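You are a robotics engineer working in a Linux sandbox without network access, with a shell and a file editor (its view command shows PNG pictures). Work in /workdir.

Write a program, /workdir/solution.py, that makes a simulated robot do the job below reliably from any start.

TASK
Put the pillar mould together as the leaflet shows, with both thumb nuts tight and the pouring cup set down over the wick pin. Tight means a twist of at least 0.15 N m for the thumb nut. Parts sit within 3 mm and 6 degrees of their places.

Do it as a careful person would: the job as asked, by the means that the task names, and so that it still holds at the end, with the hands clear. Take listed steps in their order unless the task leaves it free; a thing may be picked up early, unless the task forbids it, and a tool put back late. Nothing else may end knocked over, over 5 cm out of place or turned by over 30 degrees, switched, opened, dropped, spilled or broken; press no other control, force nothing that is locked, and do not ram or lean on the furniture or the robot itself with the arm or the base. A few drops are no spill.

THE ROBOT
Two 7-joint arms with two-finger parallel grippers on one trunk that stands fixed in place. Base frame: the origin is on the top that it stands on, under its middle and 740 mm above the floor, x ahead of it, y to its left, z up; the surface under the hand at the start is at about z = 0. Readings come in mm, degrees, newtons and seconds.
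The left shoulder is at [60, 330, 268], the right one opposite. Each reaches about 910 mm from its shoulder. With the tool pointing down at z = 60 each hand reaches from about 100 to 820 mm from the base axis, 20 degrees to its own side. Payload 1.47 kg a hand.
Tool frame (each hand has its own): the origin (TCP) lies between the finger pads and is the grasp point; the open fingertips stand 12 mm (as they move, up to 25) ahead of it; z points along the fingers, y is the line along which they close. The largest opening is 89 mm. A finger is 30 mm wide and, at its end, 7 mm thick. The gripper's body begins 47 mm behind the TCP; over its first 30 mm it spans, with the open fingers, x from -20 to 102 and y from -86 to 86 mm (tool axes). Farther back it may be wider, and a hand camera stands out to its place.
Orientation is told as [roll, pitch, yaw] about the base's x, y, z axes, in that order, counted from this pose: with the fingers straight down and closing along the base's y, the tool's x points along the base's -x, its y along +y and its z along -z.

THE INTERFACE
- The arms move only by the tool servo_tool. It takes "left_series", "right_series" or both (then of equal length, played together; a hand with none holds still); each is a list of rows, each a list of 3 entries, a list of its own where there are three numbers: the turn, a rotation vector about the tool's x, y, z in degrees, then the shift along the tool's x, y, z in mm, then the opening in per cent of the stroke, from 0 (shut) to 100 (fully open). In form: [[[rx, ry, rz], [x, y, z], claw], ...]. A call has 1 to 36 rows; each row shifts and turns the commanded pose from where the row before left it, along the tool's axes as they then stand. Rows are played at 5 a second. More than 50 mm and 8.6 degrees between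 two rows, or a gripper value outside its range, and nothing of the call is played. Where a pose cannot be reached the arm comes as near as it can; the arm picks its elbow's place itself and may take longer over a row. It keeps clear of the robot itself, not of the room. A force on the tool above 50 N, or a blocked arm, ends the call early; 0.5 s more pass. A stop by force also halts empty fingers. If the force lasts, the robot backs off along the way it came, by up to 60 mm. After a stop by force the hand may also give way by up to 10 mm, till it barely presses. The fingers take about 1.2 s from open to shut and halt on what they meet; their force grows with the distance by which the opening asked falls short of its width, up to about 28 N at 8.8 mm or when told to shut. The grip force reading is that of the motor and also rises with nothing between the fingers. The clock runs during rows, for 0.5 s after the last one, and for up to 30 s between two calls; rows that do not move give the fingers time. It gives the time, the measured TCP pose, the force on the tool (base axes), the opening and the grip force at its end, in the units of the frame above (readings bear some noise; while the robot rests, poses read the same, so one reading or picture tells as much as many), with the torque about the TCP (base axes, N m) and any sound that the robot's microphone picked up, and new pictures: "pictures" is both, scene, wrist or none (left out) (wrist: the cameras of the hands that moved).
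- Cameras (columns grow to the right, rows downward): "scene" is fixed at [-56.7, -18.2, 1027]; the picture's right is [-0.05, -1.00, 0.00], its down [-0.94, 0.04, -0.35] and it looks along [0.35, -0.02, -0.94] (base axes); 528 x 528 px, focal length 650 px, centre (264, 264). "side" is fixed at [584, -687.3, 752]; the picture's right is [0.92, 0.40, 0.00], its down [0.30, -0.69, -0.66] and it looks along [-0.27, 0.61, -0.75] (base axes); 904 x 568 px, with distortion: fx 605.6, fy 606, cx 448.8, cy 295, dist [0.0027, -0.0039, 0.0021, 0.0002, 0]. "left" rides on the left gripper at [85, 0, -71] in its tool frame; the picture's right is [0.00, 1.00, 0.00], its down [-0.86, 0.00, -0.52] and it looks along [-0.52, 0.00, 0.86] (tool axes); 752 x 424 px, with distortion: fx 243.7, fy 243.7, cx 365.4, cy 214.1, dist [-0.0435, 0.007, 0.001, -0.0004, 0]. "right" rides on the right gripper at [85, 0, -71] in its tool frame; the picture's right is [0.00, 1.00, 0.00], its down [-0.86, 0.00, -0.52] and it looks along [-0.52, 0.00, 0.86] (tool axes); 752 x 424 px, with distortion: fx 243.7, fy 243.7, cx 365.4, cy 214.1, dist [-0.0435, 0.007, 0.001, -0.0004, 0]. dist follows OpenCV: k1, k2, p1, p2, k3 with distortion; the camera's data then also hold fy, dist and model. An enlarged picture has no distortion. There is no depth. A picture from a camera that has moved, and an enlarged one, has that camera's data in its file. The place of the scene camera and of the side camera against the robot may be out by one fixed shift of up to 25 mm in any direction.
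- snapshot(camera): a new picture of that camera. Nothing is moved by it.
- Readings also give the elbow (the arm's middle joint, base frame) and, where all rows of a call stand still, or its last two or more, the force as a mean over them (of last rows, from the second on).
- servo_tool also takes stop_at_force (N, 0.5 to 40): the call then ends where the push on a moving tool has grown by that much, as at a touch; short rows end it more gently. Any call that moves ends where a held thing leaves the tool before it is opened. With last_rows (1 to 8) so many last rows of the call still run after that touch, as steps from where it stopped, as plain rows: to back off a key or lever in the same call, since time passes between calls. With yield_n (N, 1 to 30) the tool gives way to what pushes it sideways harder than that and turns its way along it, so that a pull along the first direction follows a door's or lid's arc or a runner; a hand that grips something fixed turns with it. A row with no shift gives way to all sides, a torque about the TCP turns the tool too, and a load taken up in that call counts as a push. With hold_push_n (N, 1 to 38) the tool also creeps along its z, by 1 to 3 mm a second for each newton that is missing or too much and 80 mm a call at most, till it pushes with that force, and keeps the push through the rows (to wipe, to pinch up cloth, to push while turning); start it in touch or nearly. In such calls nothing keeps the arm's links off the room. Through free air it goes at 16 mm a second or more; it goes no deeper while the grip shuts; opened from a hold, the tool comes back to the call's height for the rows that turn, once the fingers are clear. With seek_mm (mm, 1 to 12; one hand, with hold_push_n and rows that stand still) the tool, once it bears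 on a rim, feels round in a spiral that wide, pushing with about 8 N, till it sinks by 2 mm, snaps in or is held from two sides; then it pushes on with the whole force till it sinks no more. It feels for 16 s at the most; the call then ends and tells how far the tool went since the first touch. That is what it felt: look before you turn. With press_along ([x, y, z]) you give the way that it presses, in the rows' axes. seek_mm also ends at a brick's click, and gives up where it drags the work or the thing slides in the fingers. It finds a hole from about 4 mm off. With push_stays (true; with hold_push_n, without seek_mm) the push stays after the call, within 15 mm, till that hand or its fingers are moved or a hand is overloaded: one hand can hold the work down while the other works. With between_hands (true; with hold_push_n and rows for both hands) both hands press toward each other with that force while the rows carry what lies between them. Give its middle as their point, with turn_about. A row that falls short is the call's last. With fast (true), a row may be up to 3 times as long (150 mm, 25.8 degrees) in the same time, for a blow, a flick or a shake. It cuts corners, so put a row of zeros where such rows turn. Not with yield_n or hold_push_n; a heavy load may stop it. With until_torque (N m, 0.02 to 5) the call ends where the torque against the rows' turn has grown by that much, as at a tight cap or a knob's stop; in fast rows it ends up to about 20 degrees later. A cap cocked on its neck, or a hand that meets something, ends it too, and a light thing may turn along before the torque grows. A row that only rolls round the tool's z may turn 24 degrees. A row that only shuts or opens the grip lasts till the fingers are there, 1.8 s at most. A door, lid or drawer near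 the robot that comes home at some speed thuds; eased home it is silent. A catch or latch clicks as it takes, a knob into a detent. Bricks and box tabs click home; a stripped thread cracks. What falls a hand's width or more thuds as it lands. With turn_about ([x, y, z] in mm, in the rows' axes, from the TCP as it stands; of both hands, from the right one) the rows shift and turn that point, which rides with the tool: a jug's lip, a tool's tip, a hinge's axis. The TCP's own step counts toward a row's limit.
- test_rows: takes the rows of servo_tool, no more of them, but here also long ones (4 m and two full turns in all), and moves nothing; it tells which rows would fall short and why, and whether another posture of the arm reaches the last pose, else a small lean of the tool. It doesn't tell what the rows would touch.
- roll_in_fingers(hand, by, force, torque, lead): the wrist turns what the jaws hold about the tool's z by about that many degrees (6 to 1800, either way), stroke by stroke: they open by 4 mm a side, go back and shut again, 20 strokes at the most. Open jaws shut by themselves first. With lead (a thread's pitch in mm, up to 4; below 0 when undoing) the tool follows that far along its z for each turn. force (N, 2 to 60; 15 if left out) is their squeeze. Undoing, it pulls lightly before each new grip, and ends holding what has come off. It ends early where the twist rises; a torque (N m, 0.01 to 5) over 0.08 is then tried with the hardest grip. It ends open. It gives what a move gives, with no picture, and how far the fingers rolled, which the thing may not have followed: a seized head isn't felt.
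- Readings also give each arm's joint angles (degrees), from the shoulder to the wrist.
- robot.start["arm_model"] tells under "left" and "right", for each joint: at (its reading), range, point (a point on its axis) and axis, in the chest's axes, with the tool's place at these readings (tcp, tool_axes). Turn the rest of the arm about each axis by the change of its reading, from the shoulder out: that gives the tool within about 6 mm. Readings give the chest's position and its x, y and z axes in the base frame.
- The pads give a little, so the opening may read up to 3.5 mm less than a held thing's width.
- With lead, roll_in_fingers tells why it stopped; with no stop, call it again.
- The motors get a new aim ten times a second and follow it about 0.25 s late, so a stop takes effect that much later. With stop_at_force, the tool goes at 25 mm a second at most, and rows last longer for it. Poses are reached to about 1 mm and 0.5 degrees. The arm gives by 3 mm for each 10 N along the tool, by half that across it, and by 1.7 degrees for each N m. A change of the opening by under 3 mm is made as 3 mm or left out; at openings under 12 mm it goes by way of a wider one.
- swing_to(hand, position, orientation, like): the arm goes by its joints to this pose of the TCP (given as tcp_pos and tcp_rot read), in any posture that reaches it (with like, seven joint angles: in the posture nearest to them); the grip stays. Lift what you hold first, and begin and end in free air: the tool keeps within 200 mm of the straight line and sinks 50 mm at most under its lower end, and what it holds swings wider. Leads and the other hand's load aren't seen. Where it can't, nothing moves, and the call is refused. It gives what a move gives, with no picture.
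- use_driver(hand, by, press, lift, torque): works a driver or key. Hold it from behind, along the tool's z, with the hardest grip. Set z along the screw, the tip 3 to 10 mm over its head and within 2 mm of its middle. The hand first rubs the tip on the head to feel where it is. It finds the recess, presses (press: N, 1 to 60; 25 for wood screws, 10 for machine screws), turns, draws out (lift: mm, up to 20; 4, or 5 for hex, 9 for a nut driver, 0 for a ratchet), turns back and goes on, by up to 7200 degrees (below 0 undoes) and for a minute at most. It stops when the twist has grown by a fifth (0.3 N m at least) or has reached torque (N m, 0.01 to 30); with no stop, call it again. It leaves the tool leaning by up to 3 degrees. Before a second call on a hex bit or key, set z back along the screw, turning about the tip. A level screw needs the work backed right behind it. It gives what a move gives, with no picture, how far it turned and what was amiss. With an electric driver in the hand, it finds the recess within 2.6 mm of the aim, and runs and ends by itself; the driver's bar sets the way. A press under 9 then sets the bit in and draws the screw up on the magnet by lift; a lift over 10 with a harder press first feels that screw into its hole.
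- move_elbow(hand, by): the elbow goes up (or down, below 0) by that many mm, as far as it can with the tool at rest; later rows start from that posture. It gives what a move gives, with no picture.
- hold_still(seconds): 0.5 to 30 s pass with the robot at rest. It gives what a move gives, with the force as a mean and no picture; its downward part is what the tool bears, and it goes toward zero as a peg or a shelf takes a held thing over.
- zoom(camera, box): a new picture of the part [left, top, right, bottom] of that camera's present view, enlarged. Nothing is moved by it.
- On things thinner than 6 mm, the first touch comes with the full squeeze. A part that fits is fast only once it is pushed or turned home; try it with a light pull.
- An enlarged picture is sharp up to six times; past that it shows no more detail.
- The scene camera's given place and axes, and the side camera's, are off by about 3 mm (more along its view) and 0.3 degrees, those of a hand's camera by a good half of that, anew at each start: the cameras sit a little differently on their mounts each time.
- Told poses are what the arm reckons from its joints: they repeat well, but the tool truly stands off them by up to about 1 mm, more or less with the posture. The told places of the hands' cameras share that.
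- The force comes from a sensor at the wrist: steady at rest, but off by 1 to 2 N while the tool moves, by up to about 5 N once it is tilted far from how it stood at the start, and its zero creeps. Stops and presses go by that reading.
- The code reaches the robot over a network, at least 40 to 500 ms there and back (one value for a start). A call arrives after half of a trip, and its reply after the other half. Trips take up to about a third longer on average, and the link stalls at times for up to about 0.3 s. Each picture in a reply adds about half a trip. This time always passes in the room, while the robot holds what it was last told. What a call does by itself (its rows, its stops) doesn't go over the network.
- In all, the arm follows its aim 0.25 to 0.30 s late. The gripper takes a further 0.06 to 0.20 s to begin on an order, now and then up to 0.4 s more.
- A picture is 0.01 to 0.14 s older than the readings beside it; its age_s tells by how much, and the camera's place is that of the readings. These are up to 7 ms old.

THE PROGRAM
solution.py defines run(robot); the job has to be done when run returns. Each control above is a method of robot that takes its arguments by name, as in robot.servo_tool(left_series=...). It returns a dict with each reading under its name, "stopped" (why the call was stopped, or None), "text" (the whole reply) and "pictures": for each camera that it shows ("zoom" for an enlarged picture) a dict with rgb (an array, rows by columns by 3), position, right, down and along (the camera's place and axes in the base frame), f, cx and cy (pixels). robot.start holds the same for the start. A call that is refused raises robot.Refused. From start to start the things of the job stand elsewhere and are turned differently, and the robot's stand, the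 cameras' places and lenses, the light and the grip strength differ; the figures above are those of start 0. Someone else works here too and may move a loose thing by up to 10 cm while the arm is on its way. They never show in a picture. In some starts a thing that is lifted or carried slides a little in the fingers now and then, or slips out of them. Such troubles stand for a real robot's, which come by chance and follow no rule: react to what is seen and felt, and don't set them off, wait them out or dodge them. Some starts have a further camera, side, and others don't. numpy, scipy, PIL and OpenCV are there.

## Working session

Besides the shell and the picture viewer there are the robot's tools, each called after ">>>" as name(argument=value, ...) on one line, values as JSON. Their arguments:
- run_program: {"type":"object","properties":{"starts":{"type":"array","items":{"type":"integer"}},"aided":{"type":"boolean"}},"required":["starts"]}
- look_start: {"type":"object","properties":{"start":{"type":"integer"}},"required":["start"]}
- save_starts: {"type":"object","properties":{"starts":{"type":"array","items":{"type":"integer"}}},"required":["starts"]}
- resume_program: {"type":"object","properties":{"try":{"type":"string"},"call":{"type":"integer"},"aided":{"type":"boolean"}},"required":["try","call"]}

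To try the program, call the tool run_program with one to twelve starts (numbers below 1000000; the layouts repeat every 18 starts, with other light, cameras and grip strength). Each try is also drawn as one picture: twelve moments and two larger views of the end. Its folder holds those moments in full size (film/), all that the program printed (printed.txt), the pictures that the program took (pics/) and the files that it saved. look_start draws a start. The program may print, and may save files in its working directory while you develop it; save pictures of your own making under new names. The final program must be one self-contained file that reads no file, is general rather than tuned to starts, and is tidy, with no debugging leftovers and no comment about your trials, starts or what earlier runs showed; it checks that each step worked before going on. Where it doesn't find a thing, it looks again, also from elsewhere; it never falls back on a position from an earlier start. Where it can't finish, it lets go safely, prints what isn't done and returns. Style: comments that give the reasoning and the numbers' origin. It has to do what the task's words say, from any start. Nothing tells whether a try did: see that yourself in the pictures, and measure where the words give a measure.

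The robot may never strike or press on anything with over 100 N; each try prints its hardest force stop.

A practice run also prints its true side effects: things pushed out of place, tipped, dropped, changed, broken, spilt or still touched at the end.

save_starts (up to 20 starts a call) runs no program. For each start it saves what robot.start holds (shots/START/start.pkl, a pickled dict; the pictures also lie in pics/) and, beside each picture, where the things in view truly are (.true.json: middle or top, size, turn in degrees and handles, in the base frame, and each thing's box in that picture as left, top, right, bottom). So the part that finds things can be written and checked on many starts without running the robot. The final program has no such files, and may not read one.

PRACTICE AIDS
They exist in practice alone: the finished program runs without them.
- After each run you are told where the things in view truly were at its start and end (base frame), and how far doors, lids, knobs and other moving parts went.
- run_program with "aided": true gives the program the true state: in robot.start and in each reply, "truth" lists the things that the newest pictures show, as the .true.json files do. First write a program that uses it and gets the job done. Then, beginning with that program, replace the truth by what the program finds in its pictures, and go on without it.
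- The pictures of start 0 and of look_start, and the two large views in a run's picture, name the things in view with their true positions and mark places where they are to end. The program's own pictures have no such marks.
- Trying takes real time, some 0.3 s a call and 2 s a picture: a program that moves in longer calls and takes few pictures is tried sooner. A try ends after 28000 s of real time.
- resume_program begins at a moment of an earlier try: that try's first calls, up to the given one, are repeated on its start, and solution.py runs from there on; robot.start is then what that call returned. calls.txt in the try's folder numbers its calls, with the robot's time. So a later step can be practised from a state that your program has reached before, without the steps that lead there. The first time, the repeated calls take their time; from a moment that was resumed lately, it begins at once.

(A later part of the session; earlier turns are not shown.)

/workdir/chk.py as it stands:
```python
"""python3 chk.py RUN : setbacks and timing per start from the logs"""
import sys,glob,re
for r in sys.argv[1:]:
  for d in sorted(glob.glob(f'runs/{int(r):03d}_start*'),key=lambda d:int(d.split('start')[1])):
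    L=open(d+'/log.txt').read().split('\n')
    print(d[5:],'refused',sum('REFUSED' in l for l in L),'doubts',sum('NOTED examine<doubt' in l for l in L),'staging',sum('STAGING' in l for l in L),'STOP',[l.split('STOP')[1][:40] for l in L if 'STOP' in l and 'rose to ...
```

>>> run_program(starts=[133,134,123,126,132,117])

```text
start 133: the program ran to its end; ended at 913 s after 444 calls; force stops 0; side effects: none; picture: runs/050_start133/film.png
truly, at the start (base frame, mm): wick pin middle [413.0, 80.0, 75.0], turned -90.0 degrees; mould half middle [221.0, -116.0, 49.0], turned -45.0 degrees; mould half middle [230.0, 19.0, 49.0], turned -17.0 degrees; clamp collar middle [298.0, -290.0, 21.0], turned -90.0 degrees; top plate middle [403.0, -290.0, 21.0], turned -90.0 degrees; pouring cup middle [368.0, 150.0, 25.0], turned -46.0 degrees; thumb nut middle [506.0, -34.0, 16.0], turned 52.0 degrees; thumb nut middle [410.0, -403.0, 16.0], turned 47.0 degrees; mould base middle [363.0, -70.0, 70.0], turned -90.0 degrees; grey work board middle [373.0, -70.0, 17.0], turned -90.0 degrees; pillar mould leaflet middle [640.0, -70.0, 133.0], turned -90.0 degrees
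truly, at the end (base frame, mm): wick pin middle [363.0, -70.0, 75.0], turned -150.0 degrees; mould half middle [352.0, -69.0, 67.0], turned 90.0 degrees; mould half middle [374.0, -70.0, 67.0], turned -90.0 degrees; clamp collar middle [363.0, -70.0, 71.0], turned -90.0 degrees; top plate middle [363.0, -70.0, 111.0], turned -90.0 degrees; pouring cup middle [363.0, -70.0, 124.0], turned 135.0 degrees; thumb nut middle [363.0, -126.0, 122.0], turned 146.0 degrees; thumb nut middle [363.0, -14.0, 122.0], turned 94.0 degrees
The mould is put together, both nuts are tight and the cup is on.
cpu 45 pictures 114 calls 444

start 134: the program ran to its end; ended at 1000 s after 446 calls; force stops 0; side effects: none; picture: runs/050_start134/film.png
truly, at the start (base frame, mm): wick pin middle [363.0, 180.0, 75.0], turned -90.0 degrees; mould half middle [201.0, -57.0, 49.0], turned -4.0 degrees; mould half middle [195.0, 63.0, 49.0], turned 33.0 degrees; clamp collar middle [248.0, -190.0, 21.0], turned -90.0 degrees; top plate middle [353.0, -190.0, 21.0], turned -90.0 degrees; pouring cup middle [288.0, 286.0, 25.0], turned 157.0 degrees; thumb nut middle [434.0, 56.0, 16.0], turned -137.0 degrees; thumb nut middle [449.0, -307.0, 16.0], turned -21.0 degrees; pillar mould leaflet middle [590.0, 30.0, 133.0], turned -90.0 degrees; mould base middle [313.0, 30.0, 70.0], turned -90.0 degrees; grey work board middle [323.0, 30.0, 17.0], turned -90.0 degrees
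truly, at the end (base frame, mm): wick pin middle [313.0, 30.0, 75.0], turned -120.0 degrees; mould half middle [324.0, 30.0, 67.0], turned -90.0 degrees; mould half middle [302.0, 30.0, 67.0], turned 90.0 degrees; clamp collar middle [313.0, 30.0, 71.0], turned -90.0 degrees; top plate middle [313.0, 30.0, 111.0], turned 89.0 degrees; pouring cup middle [313.0, 31.0, 124.0], turned -113.0 degrees; thumb nut middle [313.0, -26.0, 122.0], turned -162.0 degrees; thumb nut middle [313.0, 86.0, 122.0], turned 52.0 degrees
The mould is put together, both nuts are tight and the cup is on.
cpu 53 pictures 114 calls 446

start 123: the program ran to its end; ended at 1046 s after 517 calls; force stops 0; side effects: none; picture: runs/050_start123/film.png
truly, at the start (base frame, mm): wick pin middle [363.0, 230.0, 75.0], turned -90.0 degrees; mould half middle [182.0, -72.0, 49.0], turned -128.0 degrees; mould half middle [149.0, 13.0, 17.0], turned -15.0 degrees; clamp collar middle [248.0, -140.0, 21.0], turned -90.0 degrees; top plate middle [353.0, -140.0, 21.0], turned -90.0 degrees; pouring cup middle [425.0, 397.0, 25.0], turned 158.0 degrees; thumb nut middle [436.0, -7.0, 16.0], turned 72.0 degrees; thumb nut middle [467.0, -246.0, 16.0], turned -60.0 degrees; mould base middle [313.0, 80.0, 70.0], turned -90.0 degrees; pillar mould leaflet middle [590.0, 80.0, 133.0], turned -90.0 degrees; grey work board middle [323.0, 80.0, 17.0], turned -90.0 degrees
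truly, at the end (base frame, mm): wick pin middle [313.0, 80.0, 75.0], turned -120.0 degrees; mould half middle [324.0, 80.0, 67.0], turned -90.0 degrees; mould half middle [301.0, 80.0, 67.0], turned 90.0 degrees; clamp collar middle [313.0, 81.0, 71.0], turned -90.0 degrees; top plate middle [313.0, 80.0, 111.0], turned 90.0 degrees; pouring cup middle [313.0, 80.0, 124.0], turned 39.0 degrees; thumb nut middle [313.0, 136.0, 122.0], turned 83.0 degrees; thumb nut middle [313.0, 24.0, 122.0], turned -20.0 degrees
Setback while trying to fit the second mould half: the right arm finds no way to a pose.
The mould is put together, both nuts are tight and the cup is on.
cpu 44 pictures 126 calls 514

start 126: the program ran to its end; ended at 938 s after 472 calls; force stops 0; side effects: none; picture: runs/050_start126/film.png
truly, at the start (base frame, mm): wick pin middle [413.0, 80.0, 75.0], turned -90.0 degrees; mould half middle [295.0, 269.0, 49.0], turned 142.0 degrees; mould half middle [234.0, -104.0, 49.0], turned -166.0 degrees; clamp collar middle [298.0, -290.0, 21.0], turned -90.0 degrees; top plate middle [403.0, -290.0, 21.0], turned -90.0 degrees; pouring cup middle [461.0, 184.0, 25.0], turned 28.0 degrees; thumb nut middle [457.0, -33.0, 16.0], turned 145.0 degrees; thumb nut middle [491.0, -408.0, 16.0], turned 124.0 degrees; pillar mould leaflet middle [646.0, -57.0, 133.0], turned -90.0 degrees; mould base middle [363.0, -70.0, 70.0], turned -90.0 degrees; grey work board middle [373.0, -70.0, 17.0], turned -90.0 degrees
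truly, at the end (base frame, mm): wick pin middle [362.0, -71.0, 75.0], turned -143.0 degrees; mould half middle [351.0, -70.0, 67.0], turned 90.0 degrees; mould half middle [374.0, -71.0, 67.0], turned -90.0 degrees; clamp collar middle [362.0, -71.0, 71.0], turned -90.0 degrees; top plate middle [363.0, -71.0, 111.0], turned -90.0 degrees; pouring cup middle [363.0, -71.0, 124.0], turned -153.0 degrees; thumb nut middle [363.0, -15.0, 122.0], turned 93.0 degrees; thumb nut middle [362.0, -127.0, 122.0], turned 166.0 degrees
The mould is put together, both nuts are tight and the cup is on.
cpu 61 pictures 122 calls 472

start 132: the program ran to its end; ended at 926 s after 449 calls; force stops 0; side effects: none; picture: runs/050_start132/film.png
truly, at the start (base frame, mm): wick pin middle [413.0, 30.0, 75.0], turned -90.0 degrees; mould half middle [261.0, -64.0, 49.0], turned 117.0 degrees; mould half middle [251.0, 164.0, 49.0], turned 131.0 degrees; clamp collar middle [298.0, -340.0, 21.0], turned -90.0 degrees; top plate middle [403.0, -340.0, 21.0], turned -90.0 degrees; pouring cup middle [506.0, 161.0, 25.0], turned -80.0 degrees; thumb nut middle [488.0, -47.0, 16.0], turned 89.0 degrees; thumb nut middle [483.0, -410.0, 16.0], turned -117.0 degrees; mould base middle [363.0, -120.0, 70.0], turned -90.0 degrees; grey work board middle [373.0, -120.0, 17.0], turned -90.0 degrees; pillar mould leaflet middle [650.0, -112.0, 133.0], turned -91.0 degrees
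truly, at the end (base frame, mm): wick pin middle [363.0, -120.0, 75.0], turned -120.0 degrees; mould half middle [352.0, -120.0, 67.0], turned 90.0 degrees; mould half middle [375.0, -120.0, 67.0], turned -90.0 degrees; clamp collar middle [363.0, -120.0, 71.0], turned 90.0 degrees; top plate middle [364.0, -120.0, 111.0], turned -90.0 degrees; pouring cup middle [364.0, -121.0, 124.0], turned -110.0 degrees; thumb nut middle [363.0, -64.0, 122.0], turned 72.0 degrees; thumb nut middle [363.0, -176.0, 122.0], turned -80.0 degrees
The mould is put together, both nuts are tight and the cup is on.
cpu 53 pictures 115 calls 449

start 117: the program ran to its end; ended at 898 s after 444 calls; force stops 0; side effects: none; picture: runs/050_start117/film.png
truly, at the start (base frame, mm): wick pin middle [413.0, 180.0, 75.0], turned -90.0 degrees; mould half middle [257.0, 357.0, 49.0], turned 119.0 degrees; mould half middle [261.0, 266.0, 49.0], turned 99.0 degrees; clamp collar middle [298.0, -190.0, 21.0], turned -90.0 degrees; top plate middle [403.0, -190.0, 21.0], turned -90.0 degrees; pouring cup middle [460.0, 294.0, 25.0], turned -77.0 degrees; thumb nut middle [465.0, -61.0, 16.0], turned -84.0 degrees; thumb nut middle [465.0, -259.0, 16.0], turned 106.0 degrees; mould base middle [363.0, 30.0, 70.0], turned -90.0 degrees; grey work board middle [373.0, 30.0, 17.0], turned -90.0 degrees; pillar mould leaflet middle [646.0, 40.0, 133.0], turned -90.0 degrees
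truly, at the end (base frame, mm): wick pin middle [363.0, 30.0, 75.0], turned -121.0 degrees; mould half middle [373.0, 30.0, 67.0], turned -90.0 degrees; mould half middle [351.0, 30.0, 67.0], turned 90.0 degrees; clamp collar middle [363.0, 30.0, 71.0], turned -90.0 degrees; top plate middle [363.0, 30.0, 111.0], turned -91.0 degrees; pouring cup middle [363.0, 29.0, 124.0], turned 73.0 degrees; thumb nut middle [362.0, -26.0, 122.0], turned -46.0 degrees; thumb nut middle [363.0, 86.0, 122.0], turned 147.0 degrees
The mould is put together, both nuts are tight and the cup is on.
cpu 35 pictures 109 calls 444
```

```bash
cd /workdir && python3 chk.py 50; cat drop.py | head -50
```

```text
050_start117 refused 0 doubts 0 staging 1 STOP []
050_start123 refused 3 doubts 0 staging 3 STOP []
050_start126 refused 0 doubts 2 staging 1 STOP []
050_start132 refused 0 doubts 1 staging 0 STOP []
050_start133 refused 0 doubts 1 staging 1 STOP []
050_start134 refused 0 doubts 1 staging 1 STOP []


# ======== practice only: let parts fall, to exercise the recovery ========
DROPS = {"top plate":2, "clamp collar":3}
_RNG = []
def _fall(job, hand, way):
    rng = _RNG[0]
    tilt = turn(X, rng.uniform(-1, 1) * {"top plate": 40, "clamp collar": 30}.get(hand.load.shape.name, 15)) @ turn(Y, rng.uniform(-12, 12))
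    goal = shift(0, 0, 12) @ hand.aim @ tilt
    if hand.pose[2, 2] > -0.9: goal = hand.aim
    try: hand.move(goal)
    except OutOfReach: pass
    poses = straight(hand.aim, shift(way) @ hand.aim, 30, 7); poses = poses + [poses[-1]] * 6
    key, rows = list(hand.series(poses).items())[0]
    for row in rows[max(0, len(rows) - 8):-4]: row[2] = min(100, (hand.load.grasp.width + 25) / 0.889)
    print(f"DROP {hand.load.shape.name} at {place(poses[-1]).round()}")
    hand.aim = poses[-1]
    hand.read(hand.robot.servo_tool(**{key: rows}))
    hand.rest(1.5)
_insert = Job.insert
def _insert2(self, hand, step, seat, lean):
    if not _RNG: _RNG.append(np.random.default_rng(int(self.robot.start["pictures"]["left"]["rgb"].sum())))
    rng = _RNG[0]; name = step.shape.name
    if rng.random() < DROPS.get(name, 0):
        DROPS[name] = max(0, DROPS[name] - 1) if DROPS[name] >= 1 else 0
        if rng.random() < OVER_MOULD:
            self.rig.swing_over(hand, self.bench.base.pose @ seat @ inverse(hand.load.pose))
            _fall(self, hand, np.r_[rng.uniform(-25, 25, 2), 0])
        else:
            self.rig.rise(hand)
            _fall(self, hand, (self.bench.base.middle - place(hand.aim)) * (1, 1, 0) * rng.uniform(0, 0.5))
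    return _insert(self, hand, step, seat, lean)
Job.insert = _insert2
OVER_MOULD = 0
STOP_AFTER = 5
_tasks = Job.tasks
Job.tasks = lambda self: [] if len(self.bench.fitted) >= STOP_AFTER else _tasks(self)
```

```bash
cd /workdir && ./D '{"wick pin":1,"thumb nut":1,"top plate":1,"mould half":0.5,"pouring cup":0.5}' 0.2 99
```

```text
2728 lines
```

>>> run_program(starts=[60,61,62,63,64,65], aided=true)

```text
start 60: the program ran to its end; ended at 2077 s after 992 calls; force stops 0; side effects: none; picture: runs/051_start60/film.png
truly, at the start (base frame, mm): wick pin middle [413.0, 30.0, 75.0], turned -90.0 degrees; mould half middle [261.0, -64.0, 49.0], turned 117.0 degrees; mould half middle [251.0, 164.0, 49.0], turned 131.0 degrees; clamp collar middle [298.0, -340.0, 21.0], turned -90.0 degrees; top plate middle [403.0, -340.0, 21.0], turned -90.0 degrees; pouring cup middle [506.0, 161.0, 25.0], turned -80.0 degrees; thumb nut middle [488.0, -47.0, 16.0], turned 89.0 degrees; thumb nut middle [483.0, -410.0, 16.0], turned -117.0 degrees; mould base middle [363.0, -120.0, 70.0], turned -90.0 degrees; grey work board middle [373.0, -120.0, 17.0], turned -90.0 degrees; pillar mould leaflet middle [650.0, -112.0, 133.0], turned -91.0 degrees
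truly, at the end (base frame, mm): wick pin middle [363.0, -120.0, 75.0], turned -4.0 degrees; mould half middle [374.0, -120.0, 67.0], turned -90.0 degrees; mould half middle [351.0, -120.0, 67.0], turned 90.0 degrees; clamp collar middle [363.0, -120.0, 71.0], turned 90.0 degrees; top plate middle [363.0, -120.0, 111.0], turned -90.0 degrees; pouring cup middle [364.0, -120.0, 124.0], turned -105.0 degrees; thumb nut middle [363.0, -176.0, 122.0], turned 69.0 degrees; thumb nut middle [362.0, -64.0, 122.0], turned -65.0 degrees
DROP wick pin at [409.  17. 295.]
Setback while trying to fit the wick pin: the wick pin has slipped out of the fingers.
DROP mould half at [304. -90. 261.]
Setback while trying to fit the first mould half: the first mould half is not on its seat.
Setback while trying to fit the second mould half: the left arm finds no way to a pose.
Setback while trying to fit the second mould half: the mould half has slipped out of the fingers.
Setback while trying to fit the second mould half: the left arm finds no way to a pose.
Setback while trying to fit the second mould half: the right arm has no posture for a pose.
DROP top plate at [ 391. -274.  204.]
Setback while trying to fit the top plate: the top plate has slipped out of the fingers.
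DROP thumb nut at [ 472. -383.  207.]
Setback while trying to fit the first thumb nut: the thumb nut has slipped out of the fingers.
Setback while trying to fit the second thumb nut: the thumb nut has slipped out of the fingers.
DROP pouring cup at [506. 160. 219.]
Setback while trying to fit the pouring cup: the pouring cup has slipped out of the fingers.
The mould is put together, both nuts are tight and the cup is on.
cpu 135 pictures 262 calls 986

start 61: the program ran to its end; ended at 1820 s after 970 calls; force stops 0; side effects: none; picture: runs/051_start61/film.png
truly, at the start (base frame, mm): wick pin middle [413.0, 80.0, 75.0], turned -90.0 degrees; mould half middle [221.0, -116.0, 49.0], turned -45.0 degrees; mould half middle [230.0, 19.0, 49.0], turned -17.0 degrees; clamp collar middle [298.0, -290.0, 21.0], turned -90.0 degrees; top plate middle [403.0, -290.0, 21.0], turned -90.0 degrees; pouring cup middle [368.0, 150.0, 25.0], turned -46.0 degrees; thumb nut middle [506.0, -34.0, 16.0], turned 52.0 degrees; thumb nut middle [410.0, -403.0, 16.0], turned 47.0 degrees; pillar mould leaflet middle [640.0, -70.0, 133.0], turned -90.0 degrees; mould base middle [363.0, -70.0, 70.0], turned -90.0 degrees; grey work board middle [373.0, -70.0, 17.0], turned -90.0 degrees
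truly, at the end (base frame, mm): wick pin middle [363.0, -70.0, 75.0], turned 115.0 degrees; mould half middle [352.0, -70.0, 67.0], turned 90.0 degrees; mould half middle [374.0, -70.0, 67.0], turned -90.0 degrees; clamp collar middle [363.0, -71.0, 71.0], turned -90.0 degrees; top plate middle [363.0, -70.0, 111.0], turned -90.0 degrees; pouring cup middle [363.0, -70.0, 124.0], turned 126.0 degrees; thumb nut middle [363.0, -126.0, 122.0], turned 149.0 degrees; thumb nut middle [363.0, -14.0, 122.0], turned -122.0 degrees
DROP wick pin at [407.  61. 296.]
Setback while trying to fit the wick pin: the wick pin has slipped out of the fingers.
Setback while trying to fit the wick pin: the right arm finds no way to a pose.
DROP mould half at [340. -53. 261.]
Setback while trying to fit the first mould half: the first mould half is not on its seat.
DROP top plate at [ 398. -263.  204.]
Setback while trying to fit the top plate: the top plate has slipped out of the fingers.
DROP thumb nut at [ 397. -316.  207.]
Setback while trying to fit the first thumb nut: the thumb nut has slipped out of the fingers.
Setback while trying to fit the second thumb nut: the right arm finds no way to a pose.
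DROP pouring cup at [367. 100. 218.]
Setback while trying to fit the pouring cup: the pouring cup has slipped out of the fingers.
The mould is put together, both nuts are tight and the cup is on.
cpu 153 pictures 249 calls 964

start 62: the program ran to its end; ended at 2363 s after 1171 calls; force stops 0; side effects: none; picture: runs/051_start62/film.png
truly, at the start (base frame, mm): wick pin middle [363.0, 180.0, 75.0], turned -90.0 degrees; mould half middle [201.0, -57.0, 49.0], turned -4.0 degrees; mould half middle [195.0, 63.0, 49.0], turned 33.0 degrees; clamp collar middle [248.0, -190.0, 21.0], turned -90.0 degrees; top plate middle [353.0, -190.0, 21.0], turned -90.0 degrees; pouring cup middle [288.0, 286.0, 25.0], turned 157.0 degrees; thumb nut middle [434.0, 56.0, 16.0], turned -137.0 degrees; thumb nut middle [449.0, -307.0, 16.0], turned -21.0 degrees; mould base middle [313.0, 30.0, 70.0], turned -90.0 degrees; pillar mould leaflet middle [590.0, 30.0, 133.0], turned -90.0 degrees; grey work board middle [323.0, 30.0, 17.0], turned -90.0 degrees
truly, at the end (base frame, mm): wick pin middle [313.0, 30.0, 75.0], turned 104.0 degrees; mould half middle [325.0, 30.0, 67.0], turned -90.0 degrees; mould half middle [303.0, 30.0, 67.0], turned 90.0 degrees; clamp collar middle [314.0, 30.0, 71.0], turned -90.0 degrees; top plate middle [313.0, 30.0, 111.0], turned -90.0 degrees; pouring cup middle [314.0, 30.0, 124.0], turned -64.0 degrees; thumb nut middle [313.0, 86.0, 122.0], turned 56.0 degrees; thumb nut middle [313.0, -26.0, 122.0], turned 13.0 degrees
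DROP wick pin at [344. 120. 295.]
Setback while trying to fit the wick pin: the wick pin has slipped out of the fingers.
Setback while trying to fit the wick pin: the wick pin has slipped out of the fingers.
Setback while trying to fit the wick pin: the wick pin has slipped out of the fingers.
DROP mould half at [215.  61. 260.]
Setback while trying to fit the first mould half: the mould half has slipped out of the fingers.
Setback while trying to fit the second mould half: the right arm finds no way to a pose.
DROP top plate at [ 343. -134.  204.]
Setback while trying to fit the top plate: the top plate has slipped out of the fingers.
DROP thumb nut at [389.  46. 207.]
Setback while trying to fit the first thumb nut: the thumb nut has slipped out of the fingers.
Setback while trying to fit the second thumb nut: the right arm finds no way to a pose.
Setback while trying to fit the second thumb nut: the left arm finds no way to a pose.
DROP pouring cup at [333.  54. 219.]
Setback while trying to fit the pouring cup: the pouring cup is not on its seat.
The mould is put together, both nuts are tight and the cup is on.
cpu 178 pictures 326 calls 1162

start 63: the program ran to its end; ended at 2673 s after 1419 calls; force stops 0; side effects: none; picture: runs/051_start63/film.png
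truly, at the start (base frame, mm): wick pin middle [413.0, 180.0, 75.0], turned -90.0 degrees; mould half middle [257.0, 357.0, 49.0], turned 119.0 degrees; mould half middle [261.0, 266.0, 49.0], turned 99.0 degrees; clamp collar middle [298.0, -190.0, 21.0], turned -90.0 degrees; top plate middle [403.0, -190.0, 21.0], turned -90.0 degrees; pouring cup middle [460.0, 294.0, 25.0], turned -77.0 degrees; thumb nut middle [465.0, -61.0, 16.0], turned -84.0 degrees; thumb nut middle [465.0, -259.0, 16.0], turned 106.0 degrees; mould base middle [363.0, 30.0, 70.0], turned -90.0 degrees; grey work board middle [373.0, 30.0, 17.0], turned -90.0 degrees; pillar mould leaflet middle [646.0, 40.0, 133.0], turned -90.0 degrees
truly, at the end (base frame, mm): wick pin middle [362.0, 29.0, 75.0], turned -168.0 degrees; mould half middle [351.0, 29.0, 67.0], turned 90.0 degrees; mould half middle [373.0, 29.0, 67.0], turned -90.0 degrees; clamp collar middle [362.0, 29.0, 71.0], turned -90.0 degrees; top plate middle [363.0, 30.0, 111.0], turned -90.0 degrees; pouring cup middle [363.0, 30.0, 124.0], turned -66.0 degrees; thumb nut middle [363.0, -26.0, 122.0], turned -72.0 degrees; thumb nut middle [363.0, 86.0, 122.0], turned 147.0 degrees
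DROP wick pin at [348.  15. 295.]
Setback while trying to fit the wick pin: the wick pin is not on its seat.
Setback while trying to fit the wick pin: the wick pin is not on its seat.
Setback while trying to fit the wick pin: the right arm finds no way to a pose.
DROP mould half at [276. 220. 260.]
Setback while trying to fit the first mould half: the mould half has slipped out of the fingers.
Setback while trying to fit the second mould half: the right arm cannot come down there.
DROP top plate at [ 394. -136.  204.]
Setback while trying to fit the top plate: the top plate has slipped out of the fingers.
DROP thumb nut at [ 446. -203.  207.]
Setback while trying to fit the first thumb nut: the thumb nut has slipped out of the fingers.
Setback while trying to fit the second thumb nut: the second thumb nut does not come to lie so that it can be fitted.
Setback while trying to fit the second thumb nut: the right arm finds no way to a pose.
DROP pouring cup at [417. 178. 219.]
Setback while trying to fit the pouring cup: the pouring cup has slipped out of the fingers.
The mould is put together, both nuts are tight and the cup is on.
cpu 294 pictures 385 calls 1399

start 64: the program ran to its end; ended at 1272 s after 694 calls; force stops 0; side effects: none; picture: runs/051_start64/film.png
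truly, at the start (base frame, mm): wick pin middle [413.0, 180.0, 75.0], turned -90.0 degrees; mould half middle [234.0, 50.0, 20.0], turned 162.0 degrees; mould half middle [232.0, 174.0, 49.0], turned 127.0 degrees; clamp collar middle [298.0, -190.0, 21.0], turned -90.0 degrees; top plate middle [403.0, -190.0, 21.0], turned -90.0 degrees; pouring cup middle [382.0, 303.0, 25.0], turned -100.0 degrees; thumb nut middle [467.0, 35.0, 16.0], turned -167.0 degrees; thumb nut middle [351.0, -295.0, 16.0], turned -62.0 degrees; mould base middle [363.0, 30.0, 70.0], turned -90.0 degrees; grey work board middle [373.0, 30.0, 17.0], turned -90.0 degrees; pillar mould leaflet middle [650.0, 51.0, 133.0], turned -90.0 degrees
truly, at the end (base frame, mm): wick pin middle [363.0, 30.0, 75.0], turned -84.0 degrees; mould half middle [374.0, 30.0, 67.0], turned -90.0 degrees; mould half middle [351.0, 30.0, 67.0], turned 90.0 degrees; clamp collar middle [363.0, 30.0, 71.0], turned -90.0 degrees; top plate middle [363.0, 30.0, 111.0], turned -90.0 degrees; pouring cup middle [363.0, 30.0, 124.0], turned 109.0 degrees; thumb nut middle [363.0, 86.0, 122.0], turned -45.0 degrees; thumb nut middle [363.0, -26.0, 122.0], turned -22.0 degrees
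DROP wick pin at [409. 166. 295.]
Setback while trying to fit the wick pin: the wick pin has slipped out of the fingers.
DROP mould half at [228. 169. 261.]
Setback while trying to fit the first mould half: the mould half has slipped out of the fingers.
DROP top plate at [384. -86. 204.]
Setback while trying to fit the top plate: the top plate has slipped out of the fingers.
DROP thumb nut at [449.  34. 207.]
Setback while trying to fit the first thumb nut: the thumb nut has slipped out of the fingers.
The mould is put together, both nuts are tight and the cup is on.
cpu 96 pictures 187 calls 694

start 65: the program ran to its end; ended at 1822 s after 822 calls; force stops 0; side effects: none; picture: runs/051_start65/film.png
truly, at the start (base frame, mm): wick pin middle [363.0, 180.0, 75.0], turned -90.0 degrees; mould half middle [193.0, 333.0, 49.0], turned -169.0 degrees; mould half middle [204.0, 236.0, 49.0], turned 120.0 degrees; clamp collar middle [248.0, -190.0, 21.0], turned -90.0 degrees; top plate middle [353.0, -190.0, 21.0], turned -90.0 degrees; pouring cup middle [436.0, 338.0, 25.0], turned 70.0 degrees; thumb nut middle [405.0, -110.0, 16.0], turned 71.0 degrees; thumb nut middle [410.0, -196.0, 16.0], turned 103.0 degrees; mould base middle [313.0, 30.0, 70.0], turned -90.0 degrees; grey work board middle [323.0, 30.0, 17.0], turned -90.0 degrees; pillar mould leaflet middle [596.0, 6.0, 133.0], turned -89.0 degrees
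truly, at the end (base frame, mm): wick pin middle [313.0, 30.0, 75.0], turned 156.0 degrees; mould half middle [301.0, 30.0, 67.0], turned 90.0 degrees; mould half middle [323.0, 30.0, 67.0], turned -90.0 degrees; clamp collar middle [312.0, 30.0, 71.0], turned -90.0 degrees; top plate middle [313.0, 30.0, 111.0], turned -90.0 degrees; pouring cup middle [313.0, 30.0, 124.0], turned 95.0 degrees; thumb nut middle [313.0, 86.0, 122.0], turned -135.0 degrees; thumb nut middle [313.0, -26.0, 122.0], turned 112.0 degrees
DROP wick pin at [328.  43. 296.]
Setback while trying to fit the wick pin: the wick pin is not on its seat.
DROP mould half at [333.  29. 261.]
Setback while trying to fit the first mould half: the first mould half is not on its seat.
Setback while trying to fit the second mould half: the right arm has no posture for a pose.
Setback while trying to fit the second mould half: the fingers touched something beside the mould half.
DROP top plate at [ 348. -163.  204.]
Setback while trying to fit the top plate: the top plate has slipped out of the fingers.
DROP thumb nut at [371. -58. 209.]
Setback while trying to fit the first thumb nut: the thumb nut has slipped out of the fingers.
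DROP pouring cup at [411. 275. 219.]
Setback while trying to fit the pouring cup: the pouring cup has slipped out of the fingers.
The mould is put together, both nuts are tight and the cup is on.
cpu 115 pictures 227 calls 822
```

```bash
cd /workdir && cat src/10_head.py src/20_shapes.py | cut -c1-110
```

```text
"""Put the pillar mould together as its leaflet shows.

Order: wick pin, two mould halves, clamp collar, top plate, two thumb nuts, pouring cup.
Each part is found with the hand cameras by fitting its outline to enlarged pictures,
picked up, measured again in the fingers, lowered into place under a force guard and
looked at once more. Whatever goes amiss raises a Setback, after which the bench is looked
over anew and the step is tried again. Lengths are in mm, angles in degrees, forces in N.

From the bottom up: poses, the kit's shapes, vision, arms and hands, grasps and planning,
long moves, finding things, and the job itself.
"""
import collections
import contextlib
import functools
import itertools
import math
import re

import cv2
import numpy as np
from scipy.spatial import cKDTree
from scipy.spatial.transform import Rotation


class Setback(Exception):
    """A step went wrong in a way that a new look and a new attempt may mend."""


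class OutOfReach(Setback):
    """An arm cannot take a pose that it was thought to reach."""


class GiveUp(Exception):
    """The job cannot be finished."""


# ----------------------------------------------------------------------------------------
# Poses: 4 x 4 matrices
# ----------------------------------------------------------------------------------------

X, Y, Z = np.eye(3)


def shift(*offset):
    pose = np.eye(4)
    pose[:3, 3] = np.hstack(offset)
    return pose


def turn(axis, angle=1.0):
    """The rotation by the rotation vector axis * angle."""
    pose = np.eye(4)
    pose[:3, :3] = cv2.Rodrigues(np.multiply(axis, math.radians(angle)))[0]
    return pose


def around(step):
    return [turn(Z, angle) for angle in range(0, 360, step)]


def inverse(pose):
    return np.linalg.inv(pose)


def apply(pose, points):
    return np.asarray(points, float) @ pose[:3, :3].T + pose[:3, 3]


def place(pose):
    return pose[:3, 3].copy()


def rotation_vector(pose):
    return Rotation.from_matrix(pose[:3, :3]).as_rotvec(degrees=True)


def heading(direction):
    return math.degrees(math.atan2(direction[1], direction[0]))


def angle_between(a, b):
    return math.degrees(math.atan2(np.linalg.norm(np.cross(a, b)), np.dot(a, b)))


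def unit(vectors):
    return vectors / (np.linalg.norm(vectors, axis=-1, keepdims=True) + 1e-12)


def wrap(angle):
    return (angle + 180) % 360 - 180


def at_height(pose, z):
    return shift(0, 0, z - pose[2, 3]) @ pose


def least_turn(a, b):
    """The smallest rotation that takes direction a to direction b."""
    return turn(unit(np.cross(a, b)), angle_between(a, b))


def from_axes(position, x, y, z):
    pose = shift(position)
    pose[:3, :3] = Rotation.from_matrix(np.column_stack([x, y, z])).as_matrix()
    return pose


def alike(a, b, distance, angle):
    """Whether two poses lie within that distance and angle of each other."""
    return (math.dist(place(a), place(b)) < distance
            and np.linalg.norm(rotation_vector(inverse(a) @ b)) < angle)


def about(point, rotation):
    return shift(point) @ rotation @ shift(-np.asarray(point))


FINGERS_DOWN = np.diag([-1.0, 1.0, -1.0, 1.0])


def pointing_down(position, yaw):
    return shift(position) @ turn(Z, yaw) @ FINGERS_DOWN


# ----------------------------------------------------------------------------------------
# The kit. All sizes were measured in enlarged pictures. Each shape stands on z = 0 in its
# own frame, the way up that the leaflet shows, with its long side along x.
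# ----------------------------------------------------------------------------------------

BOARD_TOP = 9.0      # the work board lies on the table, which is at z = 0
STUD_SPAN = 56.0     # from the middle of the mould base to each stud
BASE_TOP = 26.0      # this and the following heights count from the board
POCKET_FLOOR = 18.0
STUD_TIP = 121.0
PIN_LENGTH = 125.0
THREAD_PITCH = 1.0


def outline(points, closed=False, spacing=2.5):
    """Sample points and tangents along a chain of straight edges."""
    points = np.array(points, float)
    ends = np.roll(points, -1, axis=0) if closed else points[1:]
    rows = []
    for a, b in zip(points, ends):
        count = max(1, round(np.linalg.norm(b - a) / spacing))
        share = (np.arange(count)[:, None] + 0.5) / count
        rows.append(np.hstack([a + share * (b - a), np.tile(unit(b - a), (count, 1))]))
    return np.vstack(rows)


def ring(radius, z, x=0.0):
    angle = np.linspace(0, 2 * np.pi, int(16 + 2.5 * radius), endpoint=False)
    cos, sin = np.cos(angle), np.sin(angle)
    return np.c_[x + radius * cos, radius * sin, np.full(len(angle), z), -sin, cos, 0 * sin]


def rectangle(half_x, half_y, z, radius=0.0):
    corners = [(sx * (half_x - radius) + radius * math.cos(a),
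                sy * (half_y - radius) + radius * math.sin(a), z)
               for k, (sx, sy) in enumerate([(1, 1), (-1, 1), (-1, -1), (1, -1)])
               for a in np.radians(90 * k + np.linspace(0, 90, 5 if radius else 1))]
    return outline(corners, closed=True)


def in_slab(x, y, z, half_x, half_y, height, radius):
    corner = np.hypot(np.maximum(abs(x) - half_x + radius, 0),
                      np.maximum(abs(y) - half_y + radius, 0))
    return (corner < radius) & (z > 0) & (z < height)


class Shape:
    """A part's body (solid), the edges that show in a picture, and its colour.

    cones are the round walls (x, r0, z0, r1, z1), whose outline depends on the viewpoint.
    rests are the tilts (rotation vectors) in which the part can lie on a flat top.
    """

    def __init__(self, name, low, high, solid, edges, cones=(), colour=None, rests=(),
                 is_round=False):
        self.name, self.solid, self.cones, self.colour = name, solid, cones, colour
        self.low, self.high = np.array(low, float), np.array(high, float)
        self.middle = (self.low + self.high) / 2
        self.radius = np.linalg.norm(self.high - self.middle)
        self.edges = np.vstack(edges)
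        self.rests = [turn(tilt) for tilt in [(0, 0, 0), *rests]]
        self.is_round = is_round
        axes = [np.linspace(a + 0.2, b - 0.2, math.ceil((b - a) / 2) + 1)
                for a, b in zip(low, high)]
        grid = np.stack(np.meshgrid(*axes, indexing="ij"), -1).reshape(-1, 3)
        grid = grid[self.contains(grid)]
        buried = np.all([self.contains(grid + 2 * way) for way in (X, Y, Z, -X, -Y, -Z)], axis=0)
        self.skin = grid[~buried]

    def contains(self, points):
        inside = np.all((points > self.low) & (points < self.high), axis=-1)
        inside[inside] = self.solid(*points[inside].T)
        return inside

    def edges_from(self, eye):
        """All edge samples, with the outlines of the round walls as seen from eye."""
        rows = [self.edges]
        for x, r0, z0, r1, z1 in self.cones:
            distance = math.hypot(eye[0] - x, eye[1])
            level_radius = r0 + (r1 - r0) * (eye[2] - z0) / (z1 - z0)
            if abs(level_radius) < distance:
                for side in (1, -1):
                    a = math.atan2(eye[1], eye[0] - x) + side * math.acos(level_radius / distance)
                    rows.append(outline([(x + r * math.cos(a), r * math.sin(a), z)
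                                         for r, z in ((r0, z0), (r1, z1))]))
        return np.vstack(rows)


def base_shape():
    def solid(x, y, z):
        flare = np.clip(z - (BASE_TOP - 2), 0, None)
        pocket = (abs(x) < 28.6 + flare) & (abs(y) < 22.6 + flare) & (z > POCKET_FLOOR - 0.01)
        stud = np.hypot(abs(x) - STUD_SPAN, y) < np.where(z < 97.9, 5.4, 2.85)
        return in_slab(x, y, z, 80, 45, BASE_TOP - 0.4, 7) & ~pocket | stud

    edges = [rectangle(80, 45, BASE_TOP - 0.3, 7), rectangle(30.5, 24.5, BASE_TOP),
             rectangle(28.65, 22.65, BASE_TOP - 1.85), ring(3.6, POCKET_FLOOR)]
    cones = []
    for x in (STUD_SPAN, -STUD_SPAN):
        edges += [ring(2.0, STUD_TIP, x), ring(4.7, 98, x)]
        cones += [(x, 5.45, 30, 5.45, 95), (x, 2.93, 99, 2.93, 118)]
    return Shape("mould base", (-80, -45, 0), (80, 45, STUD_TIP), solid, edges, cones)


def half_shape():
    """The frame's origin lies on the axis of the fluted cavity, which opens toward -y."""
    def flute(angle):
        return 14.7 + 1.4 * abs(np.sin(5 * angle))

    def solid(x, y, z):
        return (abs(x) < np.where(z < 40, 28, 25)) & (np.hypot(x, y) > flute(np.arctan2(y, x)))

    angle = np.linspace(0, np.pi, 31)
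    cavity = np.c_[flute(angle) * np.cos(angle), flute(angle) * np.sin(angle)].tolist()
    edges = [outline([(*p, z) for p in cavity + [(-w, 0), (-w, 22), (w, 22), (w, 0)]], True)
             for z, w in ((0, 28), (80, 25))]
    for s in (1, -1):
        edges += [outline([(28 * s, y, 0), (28 * s, y, 40), (25 * s, y, 40), (25 * s, y, 80)])
                  for y in (0, 22)]
        edges += [outline([(w * s, 0, 40), (w * s, 22, 40)]) for w in (25, 28)]
        edges.append(outline([(14.7 * s, 0, 0), (14.7 * s, 0, 80)]))
    return Shape("mould half", (-28, 0, 0), (28, 22, 80), solid, edges, colour="pink",
                 rests=[90 * X, -90 * X, 90 * Y, -90 * Y, 180 * Y])


def flat_shape(name, half_y, bore, in_window, window_edge, colour):
    """Collar and plate: 136 long and 8 thick; their openings have 1 mm chamfers."""
    def solid(x, y, z):
        flare = np.clip(abs(z - 4) - 3, 0, None)
        rim = np.clip(abs(z - 4) - 3.3, 0, None)
        return (in_slab(x, y, z, 68 - rim, half_y - rim, 8, 8) & ~in_window(x, y, flare + 0.05)
                & (np.hypot(abs(x) - STUD_SPAN, y) > bore + flare + 0.05))

    edges = [rectangle(68 - rim, half_y - rim, z, 8 - rim)
             for z, rim in ((0.7, 0), (7.3, 0), (8, 0.7))]
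    for z in (1, 7):
        edges += [window_edge(z), ring(bore, z, STUD_SPAN), ring(bore, z, -STUD_SPAN)]
    return Shape(name, (-68, -half_y, 0), (68, half_y, 8), solid, edges, colour=colour)


def round_shape(name, outer, inner, rings, colour, rests):
    """A turned part, from the (radius, height) corners of its outer and inner profile."""
    def solid(x, y, z):
        r = np.hypot(x, y)
        return ((r < np.interp(z, *np.transpose(outer)[::-1]) - 0.05)
                & (r > np.interp(z, *np.transpose(inner)[::-1]) + 0.05))

    r, height = np.max(outer, axis=0)
    cones = [(0, *a, *b) for a, b in zip(outer, outer[1:]) if b[1] - a[1] > 3]
    return Shape(name, (-r, -r, 0), (r, r, height), solid, [ring(*c) for c in rings], cones,
                 colour, rests, is_round=True)


BASE = base_shape()
HALF = half_shape()
COLLAR = flat_shape("clamp collar", 28, 6.0,
                    lambda x, y, more: (abs(x) < 25.55 + more) & (abs(y) < 22.6 + more),
                    lambda z: rectangle(25.55, 22.6, z), "blue")
PLATE = flat_shape("top plate", 23, 3.3, lambda x, y, more: np.hypot(x, y) < 14 + more,
                   lambda z: ring(14, z), None)
NUT = round_shape("thumb nut", [(7, 0), (7, 5), (12.45, 5.01), (12.45, 13.4), (11.85, 14)],
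                  [(4, 0), (3.3, 0.7), (3.3, 13.3), (4, 14)],
                  [(7, 0), (12.45, 5.3), (12.45, 13.4), (11.85, 14),
                   (3.3, 0.7), (3.3, 13.3), (4, 14)],
                  "yellow", [45 * X, 90 * X, 135 * X, 180 * X])
CUP = round_shape("pouring cup", [(13.3, 0), (13.5, 7), (17, 7.01), (23, 15), (23, 31)],
                  [(2.3, 0), (2.3, 8), (10.4, 8.01), (20, 19), (20, 31)],
                  [(13.3, 0), (23, 15), (23, 31), (20, 31), (10.4, 8.1), (6.1, 8.1)],
                  "yellow", [55 * X, 90 * X, 180 * X])
PIN = round_shape("wick pin", [(1.4, 0), (2, 0.6), (2, PIN_LENGTH - 0.6), (1.4, PIN_LENGTH)],
                  [(-1, 0), (-1, PIN_LENGTH)], [(1.4, 0), (1.4, PIN_LENGTH)], None, [90 * X])
STAND = Shape("pin stand", (-15, -15, 0), (15, 15, 23.5),
              lambda x, y, z: in_slab(x, y, z, 15, 15, 23.5, 3.5),
              [rectangle(15, 15, z, 3.5) for z in (0, 23.4)])
BAR = Shape("wooden bar", (-4, -18, 0), (4, 18, 8), lambda x, y, z: z < 8, [rectangle(4, 18, 8)])


class Part:
    """A shape at a pose in the robot's base frame."""

    def __init__(self, shape, pose):
        self.shape, self.pose = shape, pose
        self.views = []  # from all round, if it took such to make out how it lies

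    def turn_over(self):
        self.pose = self.pose @ about(self.shape.middle, turn(X, 180))

    def moved(self, motion):
        return Part(self.shape, motion @ self.pose)

    @property
    def middle(self):
        return apply(self.pose, self.shape.middle)

    @property
    def axis(self):
        return self.pose[:3, 2]

    @property
    def tilt(self):
        return angle_between(self.axis, Z)

    @property
    def skin(self):
        return apply(self.pose, self.shape.skin)

    @property
    def corners(self):
        return apply(self.pose, list(itertools.product(*zip(self.shape.low, self.shape.high))))


def resting(shape, attitude, xy, support):
    """The shape in that attitude, its middle over xy, its lowest point at height support."""
    middle = apply(attitude, shape.middle)
    lowest = apply(attitude, shape.skin)[:, 2].min() - 0.2
    return Part(shape, shift(xy[0] - middle[0], xy[1] - middle[1], support - lowest) @ attitude)


# ----------------------------------------------------------------------------------------
# The gripper, as boxes in its tool frame, measured in pictures taken square-on
# ----------------------------------------------------------------------------------------

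STROKE = 88.9
CAMERA = np.array([85.0, 0.0, -71.0])


def tip_reach(width):
    """How far the fingertips stand ahead of the TCP: they swing on links 55 mm long."""
    return math.sqrt(55 ** 2 - (width / 2 - 8) ** 2) - 30


def gripper_boxes(width):
    """Rows of (low corner, high corner); the first two are the pads."""
    tip, inner = tip_reach(width), width / 2
    finger = [(15, 0, 7, 0, 39), (8, 7, 14, 8, 39), (12, 2, 19, 39, 56), (6, 8, 32, 50, 62),
              (6, 8, 47, 58, 85)]  # half width in x; outward from the pad; back from the tip
    boxes = [[(-w, min(s * (inner + a), s * (inner + b)), tip - d),
              (w, max(s * (inner + a), s * (inner + b)), tip - c)]
             for w, a, b, c, d in finger for s in (1, -1)]
    boxes += [[(-22, -50, -80), (28, 50, -47)],      # palm
              [(-38, -50, -250), (38, 50, -80)],     # body and flange
              [(-51, -18, -118), (-22, 18, -76)],    # box on the side away from the camera
              [(69, -14, -102), (103, 14, -64)],     # camera
              [(38, -7, -125), (75, 7, -88)]]        # its rod
    return np.array(boxes, float)
```

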